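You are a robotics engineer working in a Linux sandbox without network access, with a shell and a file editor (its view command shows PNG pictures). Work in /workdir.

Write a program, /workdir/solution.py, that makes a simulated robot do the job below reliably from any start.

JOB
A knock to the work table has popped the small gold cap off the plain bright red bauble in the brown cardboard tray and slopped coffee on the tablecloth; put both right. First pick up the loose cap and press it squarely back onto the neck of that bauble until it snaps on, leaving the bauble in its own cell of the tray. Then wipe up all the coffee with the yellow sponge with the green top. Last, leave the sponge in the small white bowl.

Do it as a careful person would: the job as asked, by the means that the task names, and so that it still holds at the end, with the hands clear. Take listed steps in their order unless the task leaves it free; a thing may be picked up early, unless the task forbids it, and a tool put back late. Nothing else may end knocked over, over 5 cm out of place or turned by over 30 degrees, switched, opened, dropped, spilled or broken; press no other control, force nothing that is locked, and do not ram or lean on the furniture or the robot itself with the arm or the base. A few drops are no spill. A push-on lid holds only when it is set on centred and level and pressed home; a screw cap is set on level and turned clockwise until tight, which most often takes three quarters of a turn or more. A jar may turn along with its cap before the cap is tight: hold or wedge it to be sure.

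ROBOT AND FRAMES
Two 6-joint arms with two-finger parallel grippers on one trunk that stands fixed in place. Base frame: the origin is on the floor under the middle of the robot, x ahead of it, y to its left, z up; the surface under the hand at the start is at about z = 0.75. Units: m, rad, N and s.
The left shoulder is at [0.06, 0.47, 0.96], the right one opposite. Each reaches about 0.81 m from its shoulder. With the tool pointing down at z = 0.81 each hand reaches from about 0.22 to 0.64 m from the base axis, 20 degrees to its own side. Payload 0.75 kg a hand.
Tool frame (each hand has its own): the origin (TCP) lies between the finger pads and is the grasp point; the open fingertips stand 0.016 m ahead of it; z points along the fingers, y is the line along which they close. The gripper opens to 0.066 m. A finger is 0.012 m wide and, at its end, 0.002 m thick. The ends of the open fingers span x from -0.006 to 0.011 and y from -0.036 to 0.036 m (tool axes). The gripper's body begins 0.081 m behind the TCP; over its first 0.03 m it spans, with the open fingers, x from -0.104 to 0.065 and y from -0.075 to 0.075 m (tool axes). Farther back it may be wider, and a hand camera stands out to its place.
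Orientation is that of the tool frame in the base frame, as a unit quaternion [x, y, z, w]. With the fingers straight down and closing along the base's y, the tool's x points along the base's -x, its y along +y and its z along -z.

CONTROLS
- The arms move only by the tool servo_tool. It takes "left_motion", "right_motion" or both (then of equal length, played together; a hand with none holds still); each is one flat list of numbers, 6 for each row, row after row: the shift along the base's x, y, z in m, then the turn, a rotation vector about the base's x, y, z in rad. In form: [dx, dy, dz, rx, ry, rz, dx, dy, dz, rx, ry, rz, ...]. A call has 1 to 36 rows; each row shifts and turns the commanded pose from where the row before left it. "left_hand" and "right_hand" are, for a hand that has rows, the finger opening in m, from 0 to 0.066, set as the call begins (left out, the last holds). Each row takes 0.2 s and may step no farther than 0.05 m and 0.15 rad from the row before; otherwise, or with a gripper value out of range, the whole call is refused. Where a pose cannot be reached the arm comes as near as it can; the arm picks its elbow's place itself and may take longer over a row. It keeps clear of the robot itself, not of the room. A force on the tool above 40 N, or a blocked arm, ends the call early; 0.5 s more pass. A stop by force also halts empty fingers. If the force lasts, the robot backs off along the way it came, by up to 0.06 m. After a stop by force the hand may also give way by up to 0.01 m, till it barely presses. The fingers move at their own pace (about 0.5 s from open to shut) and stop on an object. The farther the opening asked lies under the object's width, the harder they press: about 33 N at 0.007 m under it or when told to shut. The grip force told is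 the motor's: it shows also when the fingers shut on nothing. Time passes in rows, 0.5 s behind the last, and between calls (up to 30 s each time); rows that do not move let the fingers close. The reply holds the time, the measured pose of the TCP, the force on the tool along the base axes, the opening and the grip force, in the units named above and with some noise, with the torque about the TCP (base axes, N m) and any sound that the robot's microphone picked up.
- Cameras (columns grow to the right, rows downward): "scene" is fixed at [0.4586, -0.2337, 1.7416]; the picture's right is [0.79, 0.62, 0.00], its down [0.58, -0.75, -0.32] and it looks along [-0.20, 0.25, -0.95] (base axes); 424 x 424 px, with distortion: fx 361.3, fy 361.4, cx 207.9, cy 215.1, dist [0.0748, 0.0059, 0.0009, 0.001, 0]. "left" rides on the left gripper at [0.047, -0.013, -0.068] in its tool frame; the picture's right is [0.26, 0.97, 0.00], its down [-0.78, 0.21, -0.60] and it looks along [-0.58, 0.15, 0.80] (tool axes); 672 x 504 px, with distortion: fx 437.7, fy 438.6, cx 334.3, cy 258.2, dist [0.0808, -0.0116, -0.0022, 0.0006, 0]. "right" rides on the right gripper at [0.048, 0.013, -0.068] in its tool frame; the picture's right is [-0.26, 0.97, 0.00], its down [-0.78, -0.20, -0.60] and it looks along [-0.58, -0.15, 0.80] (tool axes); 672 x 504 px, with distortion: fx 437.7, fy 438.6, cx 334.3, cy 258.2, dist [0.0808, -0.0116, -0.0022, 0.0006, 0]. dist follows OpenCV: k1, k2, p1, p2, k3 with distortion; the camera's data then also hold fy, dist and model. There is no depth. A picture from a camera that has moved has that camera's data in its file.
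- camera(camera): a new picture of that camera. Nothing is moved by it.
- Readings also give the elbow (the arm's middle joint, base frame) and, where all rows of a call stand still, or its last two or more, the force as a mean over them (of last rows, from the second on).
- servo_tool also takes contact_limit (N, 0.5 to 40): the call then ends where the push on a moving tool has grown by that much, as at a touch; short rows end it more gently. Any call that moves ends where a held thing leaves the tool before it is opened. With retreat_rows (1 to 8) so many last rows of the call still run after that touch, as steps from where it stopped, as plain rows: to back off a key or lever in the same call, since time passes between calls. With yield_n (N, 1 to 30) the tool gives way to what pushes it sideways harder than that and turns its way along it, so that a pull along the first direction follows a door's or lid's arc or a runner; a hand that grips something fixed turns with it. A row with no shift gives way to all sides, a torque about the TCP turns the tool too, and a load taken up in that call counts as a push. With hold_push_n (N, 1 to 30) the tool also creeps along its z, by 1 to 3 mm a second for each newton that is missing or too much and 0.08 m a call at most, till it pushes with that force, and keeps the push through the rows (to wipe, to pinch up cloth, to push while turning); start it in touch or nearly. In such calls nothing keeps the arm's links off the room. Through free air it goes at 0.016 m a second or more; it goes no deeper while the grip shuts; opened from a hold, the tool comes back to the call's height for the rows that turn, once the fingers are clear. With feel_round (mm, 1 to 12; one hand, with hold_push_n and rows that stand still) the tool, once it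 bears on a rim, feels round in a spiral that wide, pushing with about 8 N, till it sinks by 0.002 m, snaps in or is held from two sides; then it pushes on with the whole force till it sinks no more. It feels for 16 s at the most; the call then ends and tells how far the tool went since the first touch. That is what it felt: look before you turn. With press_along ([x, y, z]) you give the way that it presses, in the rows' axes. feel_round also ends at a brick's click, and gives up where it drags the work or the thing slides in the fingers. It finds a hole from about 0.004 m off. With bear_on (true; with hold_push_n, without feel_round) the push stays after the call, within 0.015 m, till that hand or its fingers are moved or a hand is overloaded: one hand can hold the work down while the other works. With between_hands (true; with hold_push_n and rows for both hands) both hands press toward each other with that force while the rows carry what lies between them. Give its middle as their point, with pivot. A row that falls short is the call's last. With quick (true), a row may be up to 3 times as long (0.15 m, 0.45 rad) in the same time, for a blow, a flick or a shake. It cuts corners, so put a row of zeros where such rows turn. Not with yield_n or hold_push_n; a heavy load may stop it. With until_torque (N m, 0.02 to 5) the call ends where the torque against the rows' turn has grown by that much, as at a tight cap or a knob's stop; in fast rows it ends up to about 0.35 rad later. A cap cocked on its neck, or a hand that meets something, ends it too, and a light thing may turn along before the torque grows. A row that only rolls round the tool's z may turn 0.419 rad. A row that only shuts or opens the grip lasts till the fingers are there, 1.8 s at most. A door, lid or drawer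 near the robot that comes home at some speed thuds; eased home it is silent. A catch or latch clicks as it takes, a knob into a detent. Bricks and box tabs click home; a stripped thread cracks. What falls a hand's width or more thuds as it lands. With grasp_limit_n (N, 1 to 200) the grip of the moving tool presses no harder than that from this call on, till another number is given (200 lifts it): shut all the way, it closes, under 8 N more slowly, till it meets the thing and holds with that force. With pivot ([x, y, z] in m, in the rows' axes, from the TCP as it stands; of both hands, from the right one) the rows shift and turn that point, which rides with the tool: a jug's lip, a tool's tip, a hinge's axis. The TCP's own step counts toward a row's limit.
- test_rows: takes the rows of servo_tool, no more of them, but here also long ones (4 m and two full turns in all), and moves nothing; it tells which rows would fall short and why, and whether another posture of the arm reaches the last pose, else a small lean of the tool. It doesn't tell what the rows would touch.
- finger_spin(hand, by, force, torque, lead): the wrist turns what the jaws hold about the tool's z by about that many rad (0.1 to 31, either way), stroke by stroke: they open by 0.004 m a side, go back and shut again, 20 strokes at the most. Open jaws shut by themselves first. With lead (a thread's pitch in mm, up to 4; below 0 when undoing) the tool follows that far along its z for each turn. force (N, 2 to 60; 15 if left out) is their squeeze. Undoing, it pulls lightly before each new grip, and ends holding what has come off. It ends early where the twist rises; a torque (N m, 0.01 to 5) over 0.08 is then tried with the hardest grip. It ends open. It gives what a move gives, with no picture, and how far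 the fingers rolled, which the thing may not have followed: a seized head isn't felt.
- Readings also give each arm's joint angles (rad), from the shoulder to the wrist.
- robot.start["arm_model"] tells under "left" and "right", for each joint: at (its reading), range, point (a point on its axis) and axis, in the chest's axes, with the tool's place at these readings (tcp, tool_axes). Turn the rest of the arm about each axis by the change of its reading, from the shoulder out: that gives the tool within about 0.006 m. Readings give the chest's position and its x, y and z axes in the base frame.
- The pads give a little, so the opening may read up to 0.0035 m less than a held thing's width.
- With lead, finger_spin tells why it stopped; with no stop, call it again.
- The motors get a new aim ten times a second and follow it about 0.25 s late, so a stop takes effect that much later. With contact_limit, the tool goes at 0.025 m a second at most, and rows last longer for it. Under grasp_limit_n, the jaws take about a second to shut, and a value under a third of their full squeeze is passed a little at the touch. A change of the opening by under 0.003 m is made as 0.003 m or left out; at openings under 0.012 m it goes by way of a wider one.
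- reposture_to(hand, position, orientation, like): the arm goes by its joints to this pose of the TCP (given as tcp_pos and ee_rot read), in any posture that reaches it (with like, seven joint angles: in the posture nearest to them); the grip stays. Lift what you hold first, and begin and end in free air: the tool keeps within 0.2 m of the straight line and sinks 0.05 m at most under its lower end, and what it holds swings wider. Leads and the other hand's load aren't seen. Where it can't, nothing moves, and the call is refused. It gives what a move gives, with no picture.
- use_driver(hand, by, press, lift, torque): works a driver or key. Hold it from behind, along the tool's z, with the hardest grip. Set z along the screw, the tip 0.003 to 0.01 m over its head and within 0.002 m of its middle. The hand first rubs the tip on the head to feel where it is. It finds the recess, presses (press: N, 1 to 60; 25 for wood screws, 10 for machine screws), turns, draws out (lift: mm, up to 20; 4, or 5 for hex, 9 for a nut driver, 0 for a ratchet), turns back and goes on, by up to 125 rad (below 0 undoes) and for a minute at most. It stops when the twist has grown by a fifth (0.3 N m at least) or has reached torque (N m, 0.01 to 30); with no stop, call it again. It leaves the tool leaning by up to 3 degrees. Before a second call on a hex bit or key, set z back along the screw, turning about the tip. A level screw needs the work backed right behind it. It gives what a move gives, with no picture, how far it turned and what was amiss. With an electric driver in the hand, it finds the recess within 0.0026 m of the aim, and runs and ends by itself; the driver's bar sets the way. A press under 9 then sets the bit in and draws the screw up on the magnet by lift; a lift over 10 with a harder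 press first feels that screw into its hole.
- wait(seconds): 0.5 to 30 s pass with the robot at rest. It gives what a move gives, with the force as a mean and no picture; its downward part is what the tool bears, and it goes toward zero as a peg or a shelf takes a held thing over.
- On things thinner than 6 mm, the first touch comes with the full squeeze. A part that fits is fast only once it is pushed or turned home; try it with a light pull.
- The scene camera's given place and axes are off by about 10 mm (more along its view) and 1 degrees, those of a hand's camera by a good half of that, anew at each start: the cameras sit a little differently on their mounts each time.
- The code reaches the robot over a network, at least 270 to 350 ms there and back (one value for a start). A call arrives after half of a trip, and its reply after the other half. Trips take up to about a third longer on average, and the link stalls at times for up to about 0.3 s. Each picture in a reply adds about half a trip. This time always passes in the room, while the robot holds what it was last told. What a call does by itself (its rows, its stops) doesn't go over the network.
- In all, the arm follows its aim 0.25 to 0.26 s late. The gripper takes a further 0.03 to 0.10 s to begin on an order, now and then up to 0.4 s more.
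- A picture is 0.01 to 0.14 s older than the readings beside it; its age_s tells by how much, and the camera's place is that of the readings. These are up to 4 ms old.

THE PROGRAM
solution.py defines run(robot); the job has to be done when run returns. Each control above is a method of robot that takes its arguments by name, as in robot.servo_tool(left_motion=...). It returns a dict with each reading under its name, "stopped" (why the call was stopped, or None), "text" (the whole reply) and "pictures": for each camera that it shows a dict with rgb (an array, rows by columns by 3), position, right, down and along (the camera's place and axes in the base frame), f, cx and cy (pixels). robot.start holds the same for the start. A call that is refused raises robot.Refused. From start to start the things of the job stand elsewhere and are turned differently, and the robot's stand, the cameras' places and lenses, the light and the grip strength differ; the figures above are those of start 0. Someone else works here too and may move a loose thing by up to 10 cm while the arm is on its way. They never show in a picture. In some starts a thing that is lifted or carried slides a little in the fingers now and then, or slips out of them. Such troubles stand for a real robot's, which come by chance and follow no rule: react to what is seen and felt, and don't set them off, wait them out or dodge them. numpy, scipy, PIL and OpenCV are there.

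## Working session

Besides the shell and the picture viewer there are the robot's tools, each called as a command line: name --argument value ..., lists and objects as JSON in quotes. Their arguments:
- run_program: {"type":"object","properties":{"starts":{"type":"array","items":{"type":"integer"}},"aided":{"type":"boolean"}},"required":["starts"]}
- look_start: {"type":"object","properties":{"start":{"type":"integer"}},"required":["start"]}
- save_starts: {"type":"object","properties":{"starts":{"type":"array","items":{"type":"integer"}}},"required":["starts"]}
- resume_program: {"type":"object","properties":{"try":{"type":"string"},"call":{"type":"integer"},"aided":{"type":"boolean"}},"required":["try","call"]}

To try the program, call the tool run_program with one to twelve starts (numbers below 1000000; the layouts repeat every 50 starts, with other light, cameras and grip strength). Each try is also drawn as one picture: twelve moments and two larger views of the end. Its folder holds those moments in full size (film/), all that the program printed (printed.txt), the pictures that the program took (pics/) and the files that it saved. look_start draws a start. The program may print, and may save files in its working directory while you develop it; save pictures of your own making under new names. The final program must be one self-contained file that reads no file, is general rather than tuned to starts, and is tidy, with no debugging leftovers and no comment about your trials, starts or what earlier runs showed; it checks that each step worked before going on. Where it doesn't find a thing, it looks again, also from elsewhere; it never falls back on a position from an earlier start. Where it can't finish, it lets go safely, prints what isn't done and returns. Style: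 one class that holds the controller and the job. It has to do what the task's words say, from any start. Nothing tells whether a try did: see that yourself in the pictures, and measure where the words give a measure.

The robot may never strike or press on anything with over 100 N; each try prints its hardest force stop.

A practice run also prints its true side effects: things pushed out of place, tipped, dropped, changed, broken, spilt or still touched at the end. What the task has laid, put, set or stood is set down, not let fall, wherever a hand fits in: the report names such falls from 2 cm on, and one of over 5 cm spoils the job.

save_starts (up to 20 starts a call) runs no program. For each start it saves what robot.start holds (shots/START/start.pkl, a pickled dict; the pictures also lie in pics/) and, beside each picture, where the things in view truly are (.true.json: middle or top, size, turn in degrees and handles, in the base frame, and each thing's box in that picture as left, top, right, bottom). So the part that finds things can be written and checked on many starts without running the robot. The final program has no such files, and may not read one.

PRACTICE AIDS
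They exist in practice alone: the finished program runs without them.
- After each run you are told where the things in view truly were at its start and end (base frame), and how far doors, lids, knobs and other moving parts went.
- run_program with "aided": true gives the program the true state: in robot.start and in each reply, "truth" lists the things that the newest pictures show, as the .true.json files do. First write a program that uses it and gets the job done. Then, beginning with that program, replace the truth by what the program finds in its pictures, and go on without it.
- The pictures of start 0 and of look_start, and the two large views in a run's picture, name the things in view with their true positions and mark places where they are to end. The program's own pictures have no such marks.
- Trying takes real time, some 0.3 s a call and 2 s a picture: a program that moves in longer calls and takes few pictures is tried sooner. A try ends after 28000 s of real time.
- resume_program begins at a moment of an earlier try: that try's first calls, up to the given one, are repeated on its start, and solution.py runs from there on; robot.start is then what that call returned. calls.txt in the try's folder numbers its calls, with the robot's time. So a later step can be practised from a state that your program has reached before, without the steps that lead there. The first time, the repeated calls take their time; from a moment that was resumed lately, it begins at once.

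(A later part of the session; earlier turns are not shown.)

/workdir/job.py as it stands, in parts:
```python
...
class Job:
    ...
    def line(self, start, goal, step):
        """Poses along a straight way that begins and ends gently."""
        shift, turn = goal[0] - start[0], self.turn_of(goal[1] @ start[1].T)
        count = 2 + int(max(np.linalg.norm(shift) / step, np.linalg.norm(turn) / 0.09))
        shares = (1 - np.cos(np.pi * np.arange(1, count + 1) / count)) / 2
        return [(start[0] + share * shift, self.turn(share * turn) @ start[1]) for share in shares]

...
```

```bash
cd /workdir; cat src/00_head.py src/05_init.py src/10_geom.py src/15_arm.py
```

```text
"""Cap the red bauble, wipe up the coffee and leave the sponge in the bowl."""
from types import SimpleNamespace

import cv2
import numpy as np
from scipy.ndimage import gaussian_filter, map_coordinates
from scipy.optimize import least_squares
from scipy.spatial.transform import Rotation

UP = np.array([0.0, 0.0, 1.0])
DOWNWARD = np.diag([-1.0, 1.0, -1.0])
JOINTS = [0, 1, 3, 4, 5, 6]
TABLE_Z = 0.75

# The fingers in the tool frame; y counts outward from a pad's face.
TIP = np.array([0.0036, 0.0, 0.016])
FINGER_EDGES = (
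    ((0.0095, 0.0042, 0.0110), (0.0142, 0.0142, -0.0120)),
    ((0.0072, -0.0001, 0.0160), (0.0000, -0.0001, 0.0160)),
    ((-0.0020, 0.0001, 0.0140), (-0.0129, 0.0031, -0.0160)),
)
PLAY = np.array([0.003, 0.015, 0.009, 0.003, 0.005, 0.003])

CAP_RADIUS = 0.008
BALL_RADIUS = 0.030
NECK_RISE = 0.035
BORE_RADIUS = 0.0062


class Job:
    """The controller of both arms and the steps of the job."""

    def __init__(self, robot):
        self.robot = robot
        self.now = dict(robot.start)
        self.arms = {hand: self.make_arm(hand) for hand in ("left", "right")}

    def make_arm(self, hand):
        start = self.robot.start
        model, chest = start["arm_model"][hand], np.array(start["chest position"])
        position, axes = self.reading(hand)
        view = self.as_view(start["pictures"][hand])
        mount = (axes.T @ view.axes, (view.eye - position) @ axes)
        return SimpleNamespace(
            zero=np.array(model["at"])[JOINTS], points=np.array(model["point"])[JOINTS] + chest,
            hinges=self.unit(np.array(model["axis"])[JOINTS]), tcp=np.array(model["tcp"]) + chest,
            tool=Rotation.from_matrix(np.array(model["tool_axes"]).T).as_matrix(),
            aim=(position, axes), lag=np.c_[np.zeros(6), PLAY],
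            doubt=np.tile(np.diag([0.008, 0.002]) ** 2, (6, 1, 1)),
            given_mount=mount, mount=mount, fix=np.eye(3))

    # ------------------------------------------------------------ geometry

    @staticmethod
    def turn(vector):
        return Rotation.from_rotvec(vector).as_matrix()

    @staticmethod
    def turn_of(matrix):
        return Rotation.from_matrix(matrix).as_rotvec()

    @staticmethod
    def unit(vector):
        vector = np.asarray(vector, float)
        return vector / np.maximum(np.linalg.norm(vector, axis=-1, keepdims=True), 1e-12)

    def swing(self, source, goal):
        """The shortest turn that takes one direction to another."""
        source, goal = self.unit(source), self.unit(goal)
        axis = np.cross(source, goal)
        return self.turn(self.unit(axis) * np.arctan2(np.linalg.norm(axis), source @ goal))

    def ring(self, centre, axis, radius, count=48):
        angle = np.linspace(0, 2 * np.pi, count, endpoint=False)
        flat = np.c_[np.cos(angle), np.sin(angle), np.zeros(count)]
        return centre + radius * flat @ self.swing(UP, axis).T

    @staticmethod
    def as_view(picture):
        lens = np.array([[picture["f"], 0, picture["cx"]],
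                         [0, picture.get("fy", picture["f"]), picture["cy"]], [0, 0, 1.0]])
        axes = np.array([picture["right"], picture["down"], picture["along"]], float).T
        return SimpleNamespace(rgb=np.asarray(picture["rgb"]), lens=lens,
                               dist=np.array(picture.get("dist", np.zeros(5)), float),
                               axes=Rotation.from_matrix(axes).as_matrix(),
                               eye=np.array(picture["position"], float))

    @staticmethod
    def pixels(view, points):
        local = (np.asarray(points, float) - view.eye) @ view.axes
        depth = np.maximum(local[..., 2], 1e-3)
        x, y = np.clip(local[..., 0] / depth, -2, 2), np.clip(local[..., 1] / depth, -2, 2)
        k1, k2, p1, p2, k3 = view.dist
        r2 = x * x + y * y
        bounded = np.minimum(r2, 2.0)
        gain = 1 + bounded * (k1 + bounded * (k2 + bounded * k3))
        bent = np.stack([x * gain + 2 * p1 * x * y + p2 * (r2 + 2 * x * x),
                         y * gain + 2 * p2 * x * y + p1 * (r2 + 2 * y * y)], -1)
        return bent * np.diag(view.lens)[:2] + view.lens[:2, 2]

    def rays(self, view, pixels):
        flat = cv2.undistortPoints(np.array(pixels, float).reshape(-1, 1, 2), view.lens, view.dist)[:, 0]
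        return self.unit(np.c_[flat, np.ones(len(flat))]) @ view.axes.T

    def on_plane(self, view, pixels, height):
        rays = self.rays(view, pixels)
        return view.eye + rays * (height - view.eye[2]) / np.minimum(rays[:, 2:], -1e-3)

    @staticmethod
    def sample(image, pixels):
        return map_coordinates(image, [pixels[..., 1], pixels[..., 0]], order=1, mode="nearest")

    @staticmethod
    def in_picture(view, pixels, margin=0):
        rows, columns = view.rgb.shape[:2]
        return np.all((pixels >= margin) & (pixels <= [columns - 1 - margin, rows - 1 - margin]), axis=-1)

    def seek_edges(self, image, pixels, normals, reach):
        """Where the image rises most steeply along each normal, and how steeply."""
        steps = np.arange(-reach - 1.5, reach + 1.51, 0.25)
        profile = self.sample(image, pixels[:, None] + steps[None, :, None] * normals[:, None])
        slope = np.gradient(profile, 0.25, axis=1)
        peak = np.where(np.abs(steps) <= reach, slope, -np.inf).argmax(1)
        steepest = slope[np.arange(len(peak)), peak]
        weight = np.maximum(slope - 0.5 * steepest[:, None], 0) * (np.abs(steps - steps[peak, None]) <= 1.5)
        offset = (weight * steps).sum(1) / np.maximum(weight.sum(1), 1e-9)
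        return pixels + offset[:, None] * normals, steepest

    def outward(self, outline):
        """The outward normals of a closed, convex outline."""
        along = np.roll(outline, -1, 0) - np.roll(outline, 1, 0)
        normals = self.unit(along[:, ::-1] * [1, -1])
        return normals * np.sign(np.sum(normals * (outline - outline.mean(0))))

    @staticmethod
    def blobs(mask, least, gap=3):
        """The connected parts of a mask as lists of pixels, the largest first."""
        kernel = cv2.getStructuringElement(cv2.MORPH_ELLIPSE, (gap, gap))
        joined = cv2.morphologyEx(mask.astype(np.uint8), cv2.MORPH_CLOSE, kernel)
        count, labels, stats, _ = cv2.connectedComponentsWithStats(joined)
        order = sorted(range(1, count), key=lambda i: -stats[i, 4])
        return [np.argwhere(labels == i)[:, ::-1].astype(float) for i in order if stats[i, 4] >= least]

    # ------------------------------------------------------------- the arms

    def reading(self, hand):
        return (np.array(self.now[hand + "_tcp_pos"], float),
                Rotation.from_quat(self.now[hand + "_ee_rot"]).as_matrix())

    def pose(self, hand):
        """The fingertips' middle and the tool's axes, with the lean that the camera has shown."""
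        position, axes = self.reading(hand)
        axes = self.arms[hand].fix @ axes
        return position + axes @ TIP, axes

    def opening(self, hand):
        return self.now[hand + "_grip_width"]

    def forward(self, arm, angles):
        rotation, shift, hinges, points = np.eye(3), np.zeros(3), [], []
        for hinge, point, angle in zip(arm.hinges, arm.points, angles - arm.zero):
            hinge, point = rotation @ hinge, rotation @ point + shift
            step = self.turn(hinge * angle)
            rotation, shift = step @ rotation, step @ (shift - point) + point
            hinges.append(hinge)
            points.append(point)
        position = rotation @ arm.tcp + shift
        jacobian = np.vstack([np.cross(hinges, position - np.array(points)).T, np.array(hinges).T])
        return position, rotation @ arm.tool, jacobian

    def inverse(self, arm, position, axes, angles):
        for _ in range(12):
            here, facing, jacobian = self.forward(arm, angles)
            error = np.r_[position - here, self.turn_of(axes @ facing.T)]
            if np.abs(error).max() < 1e-6:
                break
            step = np.linalg.solve(jacobian.T @ jacobian + 1e-6 * np.eye(6), jacobian.T @ error)
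            angles = angles + np.clip(step, -0.3, 0.3)
        return angles

    def joints(self, hand):
        coarse = np.array(self.now[hand + "_joint angles"], float)[JOINTS]
        return self.inverse(self.arms[hand], *self.reading(hand), coarse)

    def send(self, hand, aims, **options):
        """Play a list of commanded poses; False if the robot ended the call early."""
        arm = self.arms[hand]
        rows = []
        for position, axes in aims:
            step = np.r_[position - arm.aim[0], self.turn_of(axes @ arm.aim[1].T)]
            parts = 1 + int(max(np.linalg.norm(step[:3]) / 0.049, np.linalg.norm(step[3:]) / 0.148))
            rows += [step / parts] * parts
            arm.aim = (position, axes)
        for first in range(0, len(rows), 36):
            motion = [float(value) for value in np.ravel(rows[first:first + 36])]
            self.now.update(self.robot.servo_tool(**{hand + "_motion": motion}, **options))
            if self.now["stopped"]:
                self.lose_aim(hand)
                return False
        return True

    def lose_aim(self, hand):
        """After a stop the commanded pose is known only to lie near the tool."""
        arm = self.arms[hand]
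        arm.aim = self.forward(arm, self.joints(hand) + arm.lag[:, 0])[:2]
        arm.doubt[:, 0, 0] += 0.012 ** 2

    def follow(self, hand, poses, learn=True, rest=True, **options):
        """Lead the fingertips through poses, a row for each, making up for each joint's friction."""
        arm = self.arms[hand]
        first = angles = self.joints(hand)
        lead, aims = np.zeros(6), []
        for tip, axes in poses:
            before, angles = angles, self.inverse(arm, tip - axes @ TIP, arm.fix.T @ axes, angles)
            lead = np.clip(lead + (angles - before) / 0.0007, -1, 1)
            aims.append(self.forward(arm, angles + arm.lag[:, 0] + lead * arm.lag[:, 1])[:2])
        if rest:
            aims += [aims[-1]] * 2 + [self.forward(arm, angles + arm.lag[:, 0])[:2]]
        if not self.send(hand, aims, **options):
            return False
        travel = np.abs(angles - first).max()
        arm.doubt += np.diag([0.0002 + 0.01 * travel, 0.0001 + 0.002 * travel]) ** 2
        for joint, miss in enumerate(angles - self.joints(hand)):
            if learn and rest and abs(lead[joint]) > 0.9 and abs(miss) < 0.03:
                sense, doubt = np.array([1.0, lead[joint]]), arm.doubt[joint]
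                gain = doubt @ sense / (sense @ doubt @ sense + (0.001 + 0.01 * travel) ** 2)
                arm.lag[joint] += gain * miss
                doubt -= np.outer(gain, sense @ doubt)
        arm.lag[:, 1] = np.clip(arm.lag[:, 1], 0.3 * PLAY, 1.8 * PLAY)
        return True

    def line(self, start, goal, step):
        """Poses along a straight way that begins and ends gently."""
        shift, turn = goal[0] - start[0], self.turn_of(goal[1] @ start[1].T)
        count = 2 + int(max(np.linalg.norm(shift) / step, np.linalg.norm(turn) / 0.09))
        shares = (1 - np.cos(np.pi * np.arange(1, count + 1) / count)) / 2
        return [(start[0] + share * shift, self.turn(share * turn) @ start[1]) for share in shares]

    def move(self, hand, tip, axes=None, step=0.025, **options):
        start = self.pose(hand)
        goal = (np.array(tip, float), start[1] if axes is None else axes)
        return self.follow(hand, self.line(start, goal, step), **options)

    def grip(self, hand, opening, force=None):
        options = {hand + "_hand": float(opening)}
        if force:
            options["grasp_limit_n"] = force
        self.send(hand, [self.arms[hand].aim] * (7 if force else 3), **options)
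        return self.opening(hand)

    def look(self, camera):
        return self.placed(self.robot.camera(camera=camera)["pictures"][camera], camera)

    def placed(self, picture, camera):
        """A picture with the best known place of its camera."""
        view = self.as_view(picture)
        if camera in self.arms:
            axes, eye = self.arms[camera].given_mount
            view.read_tool = view.axes @ axes.T
            view.tcp = view.eye - view.read_tool @ eye
            view.opening = self.opening(camera)
            self.relocate(view, camera)
        return view

    def relocate(self, view, hand):
        arm = self.arms[hand]
        view.tool = arm.fix @ view.read_tool
        view.axes = view.tool @ arm.mount[0]
        view.eye = view.tcp + view.tool @ arm.mount[1]
```

```bash
cd /workdir; cat src/20_calib.py src/30_close.py; cat devbase.py; cat build.sh
```

```text
    # --------------------------------------------------------- calibration

    def finger_edges(self, opening, count=16):
        """Points on the fingers' outlines in the tool frame, and the way that each edge runs."""
        points, ways = [], []
        for side in (-1, 1):
            for (start, end), sense in zip(FINGER_EDGES, (-1, 1, 1)):
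                edge = (np.linspace(start, end, count) + [0, opening / 2, 0]) * [1, side, 1]
                points.append(edge)
                ways.append(np.tile(self.unit(edge[-1] - edge[0]) * sense * side, (count, 1)))
        return np.vstack(points), np.vstack(ways)

    def fit_mount(self, views, axes, eye):
        """The place of a hand camera in its tool frame, from the dark fingers in its pictures."""
        greys = [gaussian_filter(view.rgb.mean(2), 0.7) for view in views]
        edges = [self.finger_edges(view.opening) for view in views]

        def camera(error):
            return SimpleNamespace(lens=views[0].lens, dist=views[0].dist,
                                   axes=self.turn(error[:3]) @ axes, eye=eye + error[3:])

        def outline(error, points, ways):
            spots = self.pixels(camera(error), points)
            along = self.unit(self.pixels(camera(error), points + 1e-4 * ways) - spots)
            return spots, along[:, ::-1] * [-1, 1]

        error = np.zeros(6)
        for step, span, gap in ((0.0015, 13, 5.0), (0.0005, 4, 2.5)):
            shifts = error[3:] + step * (np.indices((2 * span + 1,) * 3).reshape(3, -1).T - span)
            score = -np.sum((shifts / 0.006) ** 2, axis=1) * 0.002
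            for grey, (points, ways) in zip(greys, edges):
                shade = gaussian_filter(np.log(np.clip(grey, 45, 110)), gap / 2)
                normals = outline(error, points[::3], ways[::3])[1]
                spots = self.pixels(camera(np.zeros(6)), points[::3] - shifts[:, None])
                rise = self.sample(shade, spots + gap * normals) - self.sample(shade, spots - gap * normals)
                score += rise.mean(1) / len(views)
            error[3:] = shifts[score.argmax()]
        for reach in (5, 3, 2):
            found = []
            for grey, (points, ways) in zip(greys, edges):
                spots, normals = outline(error, points, ways)
                spots, steep = self.seek_edges(grey, spots, normals, reach)
                keep = steep > 8
                found.append((points[keep], spots[keep], normals[keep]))
            points, spots, normals = (np.vstack(part) for part in zip(*found))

            def misfit(guess):
                off = np.sum((self.pixels(camera(guess), points) - spots) * normals, axis=1)
                return np.r_[off, guess[:3] * 40, guess[3:] * 20]

            error = least_squares(misfit, error, loss="soft_l1", f_scale=0.3, x_scale=0.005).x
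        share = np.sum(np.abs(misfit(error)[:-6]) < 0.7) / sum(len(edge[0]) for edge in edges)
        return camera(error).axes, camera(error).eye, share

    def finger_mask(self, view, margin=4):
        """The pixels that the hand's own fingers may hide."""
        mask = np.zeros(view.rgb.shape[:2], np.uint8)
        corners = []
        for (start, end) in (FINGER_EDGES[0], FINGER_EDGES[2]):
            start, end = np.array(start), np.array(end)
            corners += [start + (end - start) * (z - start[2]) / (end[2] - start[2]) for z in (TIP[2], -0.045)]
        corners += [corners[0] * [1, 0, 1], corners[1] * [1, 0.2, 1], corners[3] + [0, 0.03, 0]]
        corners = np.array(corners)
        corners = np.linspace(corners[:, None], corners[None], 12).reshape(-1, 3)
        for side in (-1, 1):
            points = (corners + [0, view.opening / 2, 0]) * [1, side, 1]
            spots = self.pixels(view, view.tcp + points @ view.tool.T)
            cv2.fillConvexPoly(mask, cv2.convexHull(np.round(spots).astype(np.int32)), 1)
        return cv2.dilate(mask, np.ones((2 * margin + 1,) * 2, np.uint8)) > 0

    def find_vertical(self, view):
        """The true upward direction in the view's frame, from the edges of box-shaped things."""
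        grey = cv2.undistort(cv2.cvtColor(view.rgb, cv2.COLOR_RGB2GRAY), view.lens, view.dist)
        clear = cv2.undistort(np.uint8(~self.finger_mask(view)), view.lens, view.dist)
        clear = cv2.erode(clear, np.ones((9, 9), np.uint8), borderValue=0) * 1.0
        grey = (255 * np.sqrt(cv2.GaussianBlur(grey, (0, 0), 0.6) / 255.0)).astype(np.uint8)
        lines = cv2.createLineSegmentDetector().detect(grey)[0]
        if lines is None:
            return None
        ends = lines.reshape(-1, 2, 2).astype(float)
        length = np.linalg.norm(ends[:, 1] - ends[:, 0], axis=1)
        keep = (length > 22) & (self.sample(clear, ends.mean(1)) == 1)
        ends, length = ends[keep], length[keep]
        if len(ends) < 8:
            return None
        rays = np.concatenate([(ends - view.lens[:2, 2]) / np.diag(view.lens)[:2], np.ones((len(ends), 2, 1))], 2)
        normals = self.unit(np.cross(rays[:, 0], rays[:, 1])) @ view.axes.T
        middles = self.unit(rays.mean(1)) @ view.axes.T
        noise = np.hypot(0.003, 0.3 / length)

        def misfits(frames):
            lever = np.sqrt(np.maximum(1 - (middles @ frames) ** 2, 0.02))
            return np.min(np.abs(normals @ frames) / lever, axis=-1)

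        tilts = np.radians(np.indices((17, 17)).reshape(2, -1).T - 8.0)
        tilts = self.turn(np.c_[tilts, np.zeros(len(tilts))])
        best = []
        for yaw in np.radians(np.arange(90.0)):
            frames = tilts @ self.turn(UP * yaw)
            score = np.exp(-0.5 * (misfits(frames) / np.hypot(noise, 0.008)) ** 2) @ length
            best.append((score.max(), frames[score.argmax()]))
        frame = max(best, key=lambda item: item[0])[1]
        fit = least_squares(lambda turn: misfits(self.turn(turn) @ frame) / noise, np.zeros(3),
                            loss="arctan", f_scale=1.5, x_scale=0.01)
        frame = self.turn(fit.x) @ frame
        agree = misfits(frame) < 2 * noise
        family = np.argmin(np.abs(normals @ frame), axis=1)
        slopes = (np.cross(frame.T[family], normals) / noise[:, None])[agree]
        doubt = np.sqrt(np.trace(np.linalg.inv(slopes.T @ slopes + np.eye(3))[:2, :2]))
        return SimpleNamespace(up=frame[:, 2], doubt=doubt, lines=ends[agree], others=ends[~agree], frame=frame)

    # ------------------------------------------------------ close-up finders

    @staticmethod
    def colours(view, blur=0.7):
        """Red, green and blue with the white cloth as 1, 1, 1."""
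        rgb = gaussian_filter(view.rgb.astype(np.float32), (blur, blur, 0))
        pale = rgb[::4, ::4].reshape(-1, 3)
        pale = pale[pale.min(1) > 0.7 * pale.max(1)]
        grey = pale.mean(1)
        pale = pale[grey >= np.percentile(grey, 70)]
        return np.moveaxis(rgb / np.maximum(np.median(pale, axis=0), 1), 2, 0)

    def ball_outline(self, view, centre, count=96):
        way = centre - view.eye
        sine = BALL_RADIUS / np.linalg.norm(way)
        return self.pixels(view, self.ring(centre - way * sine ** 2, way, BALL_RADIUS * np.sqrt(1 - sine ** 2), count))

    def find_ball(self, view, guess, leeway, hidden):
        """The middle of the red bauble: roughly from its red, then from its pale outline."""
        red, green, blue = self.colours(view, 0.8)
        redness = (red - green) / (red + green + 0.06)
        distance = np.linalg.norm(guess - view.eye)
        for blob in self.blobs((redness > 0.25) & (blue > 0.6 * green) & ~hidden, 400, 7):
            centre = view.eye + distance * self.unit(self.rays(view, blob[::7]).mean(0))
            if np.linalg.norm(centre - guess) < leeway + 0.02:
                break
        else:
            return None
        free = 1.0 - cv2.dilate(hidden.astype(np.uint8), np.ones((7, 7), np.uint8))

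        def visible(spots):
            return (self.sample(free, spots) == 1) & self.in_picture(view, spots, 4)

        def fit(spots, start):
            rays = self.rays(view, spots)
            return least_squares(
                lambda point: (np.linalg.norm(np.cross(rays, point - view.eye), axis=1) - BALL_RADIUS) / 0.00015,
                start, loss="cauchy", x_scale=0.001)

        shade = -np.log((red + green) / 2 + 0.08)
        tint = gaussian_filter(np.clip(redness, 0.1, 0.35), 1.5)
        for step, count, gap in ((3.0, 60, 3.5), (1.0, 120, 1.5)):
            outline = self.ball_outline(view, centre, count)
            normals = self.outward(outline)
            shifts = step * (np.indices((19, 19, 11)).reshape(3, -1).T - [9, 9, 5])
            spots = outline + normals * (shifts[:, :2] @ normals.T + shifts[:, 2:])[..., None]
            rise = self.sample(shade, spots + gap * normals) - self.sample(shade, spots - gap * normals)
            inner = spots - 0.12 * (outline - outline.mean(0))
            fading = self.sample(tint, inner) - self.sample(tint, spots + gap * normals)
            spots = spots[((np.clip(rise, -0.1, 0.25) + 0.6 * fading) * visible(spots)).sum(1).argmax()]
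            centre = fit(spots, centre).x
        for reach in (2.0, 1.5):
            outline = self.ball_outline(view, centre, 180)
            spots, steep = self.seek_edges(shade, outline, self.outward(outline), reach)
            keep = visible(spots) & (steep > 0.025)
            if keep.sum() < 40:
                return None
            result = fit(spots[keep], centre)
            centre = result.x
        share = np.sum(np.abs(result.fun) < 2) / len(outline)
        return SimpleNamespace(centre=centre, share=share) if share > 0.25 else None

    def find_neck(self, view, ball, axis, hidden):
        """The way that the open neck points from the bauble's middle, from the outline of its dark bore."""
        shade = gaussian_filter(view.rgb @ [0.2, 0.5, 0.3], 0.7)
        logged = np.log(shade + 12)
        free = 1.0 - hidden
        frame = self.swing(UP, axis)

        def bore(lean, radius, count):
            way = frame @ self.unit([lean[0], lean[1], 1.0])
            return self.pixels(view, self.ring(ball + NECK_RISE * way, way, radius, count))

        leans = (np.indices((41, 41)).reshape(2, -1).T - 20) * 0.02
        mouths = ball + NECK_RISE * self.unit(np.c_[leans, np.ones(len(leans))]) @ frame.T
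        circle = self.ring(np.zeros(3), axis, BORE_RADIUS, 24)
        inner = self.pixels(view, mouths[:, None] + 0.8 * circle)
        outer = self.pixels(view, mouths[:, None] + 1.2 * circle)
        rise = np.clip(self.sample(logged, outer) - self.sample(logged, inner), -0.5, 0.7)
        guess = np.r_[leans[np.sum(rise * self.sample(free, outer) * self.sample(free, inner), 1).argmax()], 1.0]
        for reach in (3, 2, 1.5):
            outline = bore(guess, guess[2] * BORE_RADIUS, 64)
            normals = self.outward(outline)
            spots, steep = self.seek_edges(logged, outline, normals, reach)
            keep = (steep > 0.04) & (self.sample(free, spots) == 1) & self.in_picture(view, spots, 2)
            if keep.sum() < 20:
                return None
            fit = least_squares(
                lambda x: np.r_[np.sum((bore(x, x[2] * BORE_RADIUS, 64) - spots) * normals, axis=1)[keep],
                                (x[2] - 1) * 20], guess, loss="soft_l1", f_scale=0.3, x_scale=0.02)
            guess = fit.x
        share = np.sum(np.abs(fit.fun[:-1]) < 0.7) / 64
        if share < 0.3:
            return None
        return SimpleNamespace(axis=frame @ self.unit([guess[0], guess[1], 1.0]), share=share, size=guess[2])

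    def gold_blobs(self, view, least):
        red, green, blue = self.colours(view)
        gold = ((red + green) / 2 - blue > 0.27 * red + 0.03) & (green > 0.62 * red) & (green < 1.08 * red)
        return self.blobs(gold, least, 5)

    def blob_as_ball(self, view, blob, radius):
        """The middle of a roundish thing of a known radius, and how round it looks."""
        hull = cv2.convexHull(blob.astype(np.float32))[:, 0]
        rays = self.rays(view, hull)
        facing = self.swing(UP, rays.mean(0))
        flat = rays @ facing
        flat = (flat[:, :2] / flat[:, 2:] * 1000).astype(np.float32)
        moments = cv2.moments(flat)
        area = max(moments["m00"], 1e-6)
        ray = self.unit(facing @ [moments["m10"] / area, moments["m01"] / area, 1000])
        sides = cv2.minAreaRect(flat)[1]
        return view.eye + ray * radius * 1000 / np.sqrt(area / np.pi), min(sides) / max(max(sides), 1e-6)


import pickle
np.set_printoptions(linewidth=200,suppress=True,precision=1)
class Dev(Job):
    verbose=True
    def __init__(s,robot):
        s.views=[]; super().__init__(robot)
    def follow(s,hand,poses,**k):
        r=super().follow(hand,poses,**k)
        if s.verbose:
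            p,R=s.pose(hand); print('  mv t%.0f'%s.now['time_s'],hand[0],p*1e3,'err',(p-poses[-1][0])*1e3,np.degrees(s.turn_of(R@poses[-1][1].T)),'F',np.array(s.now[hand+'_force']),'w %.1f g %.0f'%(s.opening(hand)*1e3,s.now[hand+'_grip_force']),s.now['stopped'] or '',s.sound())
        return r
    def sound(s):
        return ' '.join(l for l in s.now['text'].split('\n') if not l.startswith(('left','right','chest','time_s')))
    def look(s,c):
        v=super().look(c); s.views.append((c,s.now['time_s'],v)); return v
    def tru(s,name,near):
        T=s.now.get('truth') or []
        T=[t for t in T if t['name']==name]
        if not T: return None
        t=min(T,key=lambda t:np.linalg.norm(np.array(t['centre'])-near)); return t['centre'],t.get('tilt')
    def dump(s): pickle.dump(s.views,open('views.pkl','wb'))
#!/bin/bash
cd /workdir; cat src/*.py > job.py; if [ -n "$1" ]; then cat job.py $1 > solution.py; fi
```

```bash
cd /workdir; cat dev.py | sed -n '/^def run/,$p'; ls -la runs/008_start3 tmp | head -50; cat an2.py
```

```text
def run(robot):
    J=Dev(robot); h='left'; arm=J.arms[h]; J.verbose=False; data=[]
    red=np.array(robot.start['truth'][0]['centre'])-[0,0,.002]; cap=red+[-.084,-.258,-.034]
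    J.move('right',[.25,-.5,1.03],DOWNWARD)
    for name,P in (('red',red+[0,0,.09]),('cap',cap+[0,0,.04])):
        if name=='cap': J.move(h,cap+[0,0,.13],DOWNWARD,learn=False)
        J.move(h,P,DOWNWARD,learn=False)
        q0=J.inverse(arm,*arm.aim,J.joints(h))
        for j,A in ((0,12),(1,30),(2,22),(4,16)):
            for d in np.r_[np.arange(0,A,2),np.arange(A,-A,-2),np.arange(-A,1,2)]:
                q=q0.copy(); q[j]+=d*1e-3; a=J.forward(arm,q)[:2]
                J.send(h,[a,a])
                data.append((name,j,q,J.joints(h),np.array(J.now['left_joint angles'])[JOINTS],np.r_[J.now['left_force'],J.now['left_ft_torque']],J.forward(arm,q)[2]))
    pickle.dump(data,open('id.pkl','wb'))
runs/008_start3:
total 1116
drwxr-xr-x  4 agent agent   4096 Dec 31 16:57 .
drwxr-xr-x 15 agent agent   4096 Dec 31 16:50 ..
-rw-r--r--  1 agent agent   7450 Jan  1  1970 calls.txt
drwxr-xr-x  2 agent agent   4096 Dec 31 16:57 film
-rw-r--r--  1 agent agent 874832 Jan  1  1970 film.png
-rw-r--r--  1 agent agent 211222 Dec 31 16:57 id.pkl
drwxr-xr-x  2 agent agent   4096 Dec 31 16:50 pics
-rw-r--r--  1 agent agent      0 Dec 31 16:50 printed.txt
-rw-r--r--  1 agent agent  26997 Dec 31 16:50 solution.py

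tmp:
total 4112
drwxr-xr-x 2 agent agent    4096 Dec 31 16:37 .
drwxr-xr-x 8 agent agent    4096 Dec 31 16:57 ..
-rw-r--r-- 1 agent agent   43741 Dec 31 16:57 a.png
-rw-r--r-- 1 agent agent 3962175 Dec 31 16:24 b.png
-rw-r--r-- 1 agent agent  190348 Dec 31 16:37 fobs.pkl
import pickle,sys,glob,numpy as np,cv2
np.set_printoptions(linewidth=200,suppress=True,precision=2)
D=pickle.load(open(sorted(glob.glob('runs/*/id.pkl'))[-1],'rb'))
im=np.full((640,1600,3),255,np.uint8)
for r,name in enumerate(('red','cap')):
    X=[d for d in D if d[0]==name]; q0=X[0][2]
    print(name,'q0',q0)
    for c,j in enumerate((0,1,2,4)):
        Y=[d for d in X if d[1]==j]; o=np.array([200+400*c,160+320*r]); k=150/max(abs(d[2][j]-q0[j]) for d in Y)/1e3*.9
        cv2.line(im,tuple(o+[-150,150]),tuple(o+[150,-150]),(200,200,200))
        for idx,col in((3,(0,0,255)),(4,(255,0,0))):
            P=np.array([o+k*1e3*np.array([d[2][j]-q0[j],-(d[idx][j]-q0[j])]) for d in Y]).astype(np.int32)
            cv2.polylines(im,[P],False,col)
            for p in P: cv2.circle(im,tuple(p),2,col,-1)
        cv2.putText(im,f'{name} j{j} {1/k*150:.0f}mrad',tuple(o-[190,140]),0,.6,(0,0,0))
        E=np.array([(d[2]-d[3])[j]*1e3 for d in Y]); F=np.array([d[5] for d in Y]); T=np.array([d[6].T@d[5] for d in Y]); T3=np.array([d[6][:3].T@d[5][:3] for d in Y])
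        print(' j',j,'dF/dmrad',np.polyfit(E,F,1)[0],'tau',np.polyfit(E,T,1)[0],'others moved',np.ptp(np.array([d[3] for d in Y]),axis=0)*1e3)
cv2.imwrite('tmp/a.png',im)
```

```bash
cd /workdir; sed -n '/^def run/,$p' runs/007_start3/solution.py; cat runs/007_start3/printed.txt | cut -c1-220 | head -70
```

```text
def run(robot):
    J=Dev(robot); h='left'; arm=J.arms[h]
    try:
        red=np.array(robot.start['truth'][0]['centre'])-[0,0,.002]; cap=red+[-.084,-.258,-.034]
        J.move('right',[.25,-.5,1.03],DOWNWARD)
        v0=J.placed(robot.start['pictures'][h],h)
        J.move(h,cap+[-.01,0,.13],DOWNWARD); v=J.look(h)
        arm.mount=J.fit_mount([v0,v],*arm.given_mount)[:2]; J.relocate(v,h)
        r=J.find_vertical(v); print('up',np.degrees(r.up[:2]),np.degrees(r.doubt)); arm.fix=J.swing(r.up,UP)@arm.fix; J.relocate(v,h)
        def findcap(v):
            c=min((J.blob_as_ball(v,b,.008) for b in J.gold_blobs(v,200)),key=lambda c:np.linalg.norm(c[0]-cap))[0]
            d=c-v.eye; p=v.eye+d*(cap[2]+.004-v.eye[2])/d[2]; print('cap',c*1e3,p*1e3); return p-[0,0,.004]
        cap=findcap(v)
        J.move(h,cap+[0,0,.04],DOWNWARD,left_hand=.04); v2=J.look(h)
        m=J.fit_mount([v0,v,v2],*arm.given_mount); arm.mount=m[:2]; print('mount',m[2]); J.relocate(v2,h); cap=findcap(v2)
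        J.move(h,cap+[0,0,.015],DOWNWARD); cap=findcap(J.look(h))
        J.move(h,cap+[0,0,.0025],DOWNWARD); cap=findcap(J.look(h))
        J.move(h,cap+[0,0,.0025],DOWNWARD); cap=findcap(J.look(h))
        print('grip',J.grip(h,0,12),J.now['left_grip_force'],J.sound()); J.look(h)
        p,R=J.pose(h); held=R.T@(cap-p); held[1]=0; print('held',held*1e3,J.tru('bauble cap',cap))
        J.move(h,cap+[0,0,.12],DOWNWARD); J.look(h); print(J.tru('bauble cap',J.pose(h)[0]))
        J.move(h,red+[0,0,.09],DOWNWARD)
        def see():
            v=J.look(h); hid=J.finger_mask(v)
            c=v.tcp+v.tool@(TIP+held); m=np.zeros(hid.shape,np.uint8)
            cv2.fillConvexPoly(m,cv2.convexHull(J.pixels(v,np.vstack([J.ring(c,UP,.009),J.ring(c+[0,0,.012],UP,.009)])).astype(np.int32)),1); hid|=m>0
            b=J.find_ball(v,red,.02,hid); n=b and J.find_neck(v,b.centre,UP,hid)
            print('ball',b and (b.centre*1e3,b.share),'neck',n and (np.degrees(n.axis[:2]),n.share,n.size), 'cap-ball',b and (c-b.centre)*1e3)
            return v,b,n
        v,b,n=see(); r=J.find_vertical(v); print('up',np.degrees(r.up[:2]),np.degrees(r.doubt)); arm.fix=J.swing(r.up,UP)@arm.fix; J.relocate(v,h)
        J.move(h,b.centre+[0,0,.075],DOWNWARD)
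        v,b,n=see(); axis=n.axis
        for gap in (.02,.008,.003,.003):
            J.move(h,b.centre+axis*NECK_RISE+[0,0,gap]-DOWNWARD@held,DOWNWARD)
            v,b,n=see()
        goal=b.centre+axis*NECK_RISE-DOWNWARD@held
        for gap in (0,-.002,-.004,-.006,-.008,-.011,-.014,-.018):
            J.move(h,goal+[0,0,gap],DOWNWARD,learn=False,rest=False)
            J.now.update(robot.wait(seconds=.5)); print('gap',gap,'p',(J.pose(h)[0]-goal)*1e3,'F',J.now['left_force'],J.sound(),J.tru('bauble cap',red+[0,0,.04]),J.tru('plain bauble',red)); see()
        J.move(h,J.pose(h)[0],DOWNWARD,learn=False)
        J.grip(h,.035); J.look(h)
        J.move(h,red+[0,0,.1],DOWNWARD); J.look(h); print(J.tru('bauble cap',red+[0,0,.04]),J.tru('plain bauble',red))
    finally: J.dump()
  mv t4 r [ 247.8 -500.7 1035.2] err [-2.2 -0.7  5.2] [ 0.9 -0.2  0. ] F [-1.   0.9  1.4] w 66.0 g 0  
  mv t8 l [279.3  22.8 875.8] err [-0.7  2.8 -4.2] [ 0.3  0.1 -0.1] F [  5.5 -10.5   2.4] w 66.0 g 0  
up [ 1.6 -0.8] 0.5738665090036292
cap [292.3  22.7 756.5] [293.1  22.9 754. ]
  mv t11 l [289.4  29.4 785.8] err [-3.6  6.5 -4.2] [0.4 0.5 0.2] F [ 0.8 -0.9 -1.4] w 39.9 g 0  
mount 0.8229166666666666
cap [288.2  22.2 761.4] [291.3  22.7 754. ]
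  mv t14 l [287.4  31.4 760.4] err [-3.9  8.8 -4.6] [ 1.4  0.3 -0.2] F [ 5.1 -7.8 -0.5] w 39.9 g 0  
cap [287.3  22.2 760.8] [291.1  22.7 754. ]
  mv t16 l [290.6  24.7 751.6] err [-0.5  2.  -0.9] [ 0.  -0.1  0. ] F [ 1.3 -3.8 -0.5] w 39.9 g 0  
cap [287.3  21.9 761. ] [291.5  22.9 754. ]
  mv t19 l [290.6  23.9 750.9] err [-0.9  1.  -1.6] [0.3 0.3 0. ] F [  6.8 -11.8   3. ] w 39.9 g 0  
cap [287.2  21.7 761. ] [291.3  22.8 754. ]
grip 0.0153 10.7 
held [-1.5  0.   0.9] ([0.29, 0.021, 0.76], 0)
  mv t26 l [290.3  22.6 864.7] err [-1.  -0.2 -5.3] [0.4 0.3 0. ] F [  7.6 -15.7  -0.5] w 15.0 g 10  
([0.29, 0.019, 0.872], 1)
  mv t30 l [375.3 277.6 881.5] err [ 1.3 -0.4  7.5] [-0.6  0.2  0.1] F [-5.8  3.5 -3.1] w 15.0 g 10  
ball (array([375. , 277.6, 784.9]), np.float64(0.7166666666666667)) neck (array([-0.4,  0.2]), np.float64(0.9375), np.float64(1.007617791807247)) cap-ball [ 2.1 -0.4 96.1]
up [0.  0.9] 0.3430294736118675
  mv t33 l [374.7 277.9 860.3] err [-0.3  0.3  0.5] [ 0.   0.6 -0. ] F [-4.6  2.5 -3.1] w 15.0 g 10  
ball (array([374.9, 279.4, 784.5]), np.float64(0.7444444444444445)) neck (array([-0.1, -0.5]), np.float64(0.84375), np.float64(1.0041879438425318)) cap-ball [ 1.6 -1.9 75.2]
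  mv t36 l [375.1 279.1 843.5] err [1.7 0.1 3. ] [-0.2 -0.2 -0.1] F [-6.3  2.3 -2.4] w 15.0 g 10  
ball (array([374.8, 279.6, 784.5]), np.float64(0.7166666666666667)) neck (array([-0.3, -0.3]), np.float64(0.609375), np.float64(0.9823706125099609)) cap-ball [ 2.3 -0.4 58.4]
  mv t38 l [372.8 280.  829.3] err [-0.5  0.7  0.9] [-0.1 -0.1  0.2] F [-2.5  2.5 -1.5] w 15.0 g 10  
ball (array([374.8, 279.7, 784.6]), np.float64(0.65)) neck None cap-ball [-0.3  0.2 44.3]
  mv t41 l [373.7 278.9 824.6] err [ 0.4 -0.5  1.1] [-0.1 -0.2 -0.2] F [-5.1  3.5 -3. ] w 15.0 g 10  
ball (array([374.4, 279.4, 784.4]), np.float64(0.6444444444444445)) neck None cap-ball [ 0.4 -1.4 39.4]
  mv t44 l [371.1 279.9 821. ] err [-1.8  0.7 -2.3] [0.2 0.3 0.2] F [-0.5  0.7 -4.6] w 15.0 g 10  
ball (array([374.6, 279.4, 784.6]), np.float64(0.6055555555555555)) neck None cap-ball [-1.9  0.1 35.8]
  mv t46 l [376.7 276.2 822.4] err [ 3.7 -2.9  1.9] [-0.5 -0.4 -0. ] F [-10.3   5.9   3.3] w 15.0 g 10  
gap 0 p [ 4.1 -3.1  2. ] F [-9.1, 4.4, 2.4]  ([0.378, 0.275, 0.831], 1) ([0.374, 0.278, 0.786], 0)
ball (array([374.8, 279.5, 784.3]), np.float64(0.6722222222222223)) neck None cap-ball [ 3.8 -3.8 37.5]
  mv t49 l [373.1 278.4 819. ] err [ 0.1 -0.7  0.5] [-0.3  0.   0.1] F [ 5.2 -2.2  8.6] w 15.0 g 10  
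gap -0.002 p [ 0.1 -0.4 -1.7] F [5.3, -2.6, 10.9]  ([0.374, 0.277, 0.828], 1) ([0.373, 0.279, 0.786], 2)
ball (array([374. , 280.3, 784. ]), np.float64(0.65)) neck None cap-ball [ 0.6 -1.7 34. ]
  mv t52 l [373.6 278.4 818.7] err [ 0.5 -0.7  2.2] [-0.3 -0.2 -0. ] F [ 6.1 -3.6 12.4] w 15.0 g 10  
gap -0.004 p [ 0.4 -0.5 -1.8] F [5.2, -3.2, 12.9]  ([0.375, 0.277, 0.828], 1) ([0.373, 0.278, 0.786], 2)
ball (array([373.9, 280. , 783.7]), np.float64(0.6388888888888888)) neck None cap-ball [ 0.9 -1.6 33.9]
  mv t56 l [374.4 278.1 818.3] err [ 1.4 -1.   3.8] [-0.3 -0.4 -0. ] F [ 4.1 -1.  14.4] w 15.0 g 10  
gap -0.006 p [ 1.5 -0.9 -2.3] F [5.2, -1.9, 15.5]  ([0.376, 0.276, 0.828], 1) ([0.374, 0.278, 0.786], 1)
ball (array([374.6, 279.7, 783.7]), np.float64(0.6444444444444445)) neck None cap-ball [ 1.3 -1.6 33.9]
  mv t59 l [375.2 277.9 818.5] err [ 2.2 -1.1  6. ] [-0.6 -0.6 -0. ] F [ 3.8 -1.4 18.4] w 15.0 g 10  
gap -0.008 p [ 2.3 -1.  -2.1] F [3.3, -0.6, 18.4]  ([0.377, 0.276, 0.828], 1) ([0.374, 0.278, 0.786], 1)
ball (array([375.1, 279.2, 783.8]), np.float64(0.65)) neck None cap-ball [ 1.8 -1.5 33.9]
  mv t62 l [377.5 278.  818.2] err [ 4.5 -1.   8.7] [-0.6 -1.3 -0. ] F [-2.3  2.8 18.9] w 15.0 g 10  
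gap -0.011 p [ 4.4 -1.  -2.4] F [0.6, 2.0, 19.7]  ([0.379, 0.276, 0.828], 2) ([0.375, 0.277, 0.786], 3)
ball (array([376.2, 279. , 783.5]), np.float64(0.6777777777777778)) neck None cap-ball [ 2.9 -1.3 33.9]
  mv t66 l [379.4 276.9 818. ] err [ 6.4 -2.2 11.5] [-0.9 -1.9 -0.1] F [ 7.9 -2.1 25.5] w 15.0 g 10  
gap -0.014 p [ 6.4 -2.3 -2.6] F [6.8, -2.6, 26.5]  ([0.381, 0.275, 0.828], 3) ([0.376, 0.276, 0.786], 4)
ball (array([377.2, 277.9, 783.3]), np.float64(0.6611111111111111)) neck None cap-ball [ 3.9 -1.6 33.8]
  mv t69 l [381.  276.  818.1] err [ 7.9 -3.1 15.6] [-1.3 -2.4 -0.1] F [ 3.3 -0.5 28.4] w 15.0 g 10  
gap -0.018 p [ 7.9 -3.  -2.5] F [2.5, -0.2, 30.8]  ([0.382, 0.274, 0.828], 3) ([0.377, 0.275, 0.786], 5)
ball (array([378.1, 277.3, 783.3]), np.float64(0.6888888888888889)) neck None cap-ball [ 4.8 -1.6 33.8]
  mv t73 l [385.7 274.6 818.9] err [ 4.8 -1.5  0.9] [-0.3 -0.4 -0.1] F [ 6.5 -3.5  1.3] w 15.0 g 10  
  mv t78 l [378.1 276.7 887.5] err [ 4.1 -1.3  3.5] [-0.2 -0.4 -0.1] F [ 8.4 -3.7  1.9] w 35.1 g 0  
([0.374, 0.203, 0.823], 0) ([0.369, 0.28, 0.786], 13)
```

```bash
cd /workdir; python3 -c "import matplotlib; print(matplotlib.__version__)"; python3 -c "import mujoco" ; nproc; cat > an3.py <<'E'
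import pickle,numpy as np,cv2
np.set_printoptions(linewidth=200,suppress=True,precision=1)
D=pickle.load(open('runs/008_start3/id.pkl','rb'))
def plot(series,out,W=1600,H=150):
    im=np.full((H*len(series),W,3),255,np.uint8)
    for r,(name,curves) in enumerate(series):
        lo=min(np.min(c) for c in curves); hi=max(np.max(c) for c in curves)
        for c,col in zip(curves,((0,0,0),(0,0,255),(255,0,0),(0,160,0))):
            P=np.c_[np.linspace(60,W-5,len(c)),r*H+H-8-(np.array(c)-lo)/(hi-lo+1e-9)*(H-16)].astype(np.int32)
            cv2.polylines(im,[P],False,col)
        cv2.putText(im,f'{name} {lo:.1f}..{hi:.1f}',(2,r*H+14),0,.5,(0,100,0)); cv2.line(im,(0,r*H),(W,r*H),(180,180,180))
    cv2.imwrite(out,im)
if __name__=='__main__':
  for name,out in (('red','tmp/a.png'),('cap','tmp/b.png')):
    X=[d for d in D if d[0]==name]; q0=X[0][2]
    plot([(f'j{j}',[[(d[i][j]-q0[j])*1e3 for d in X] for i in (2,3,4)]) for j in range(6)],out)
E
python3 an3.py
```

```text
2Traceback (most recent call last):
  File "<string>", line 1, in <module>
    import matplotlib; print(matplotlib.__version__)
    ^^^^^^^^^^^^^^^^^
ModuleNotFoundError: No module named 'matplotlib'
```

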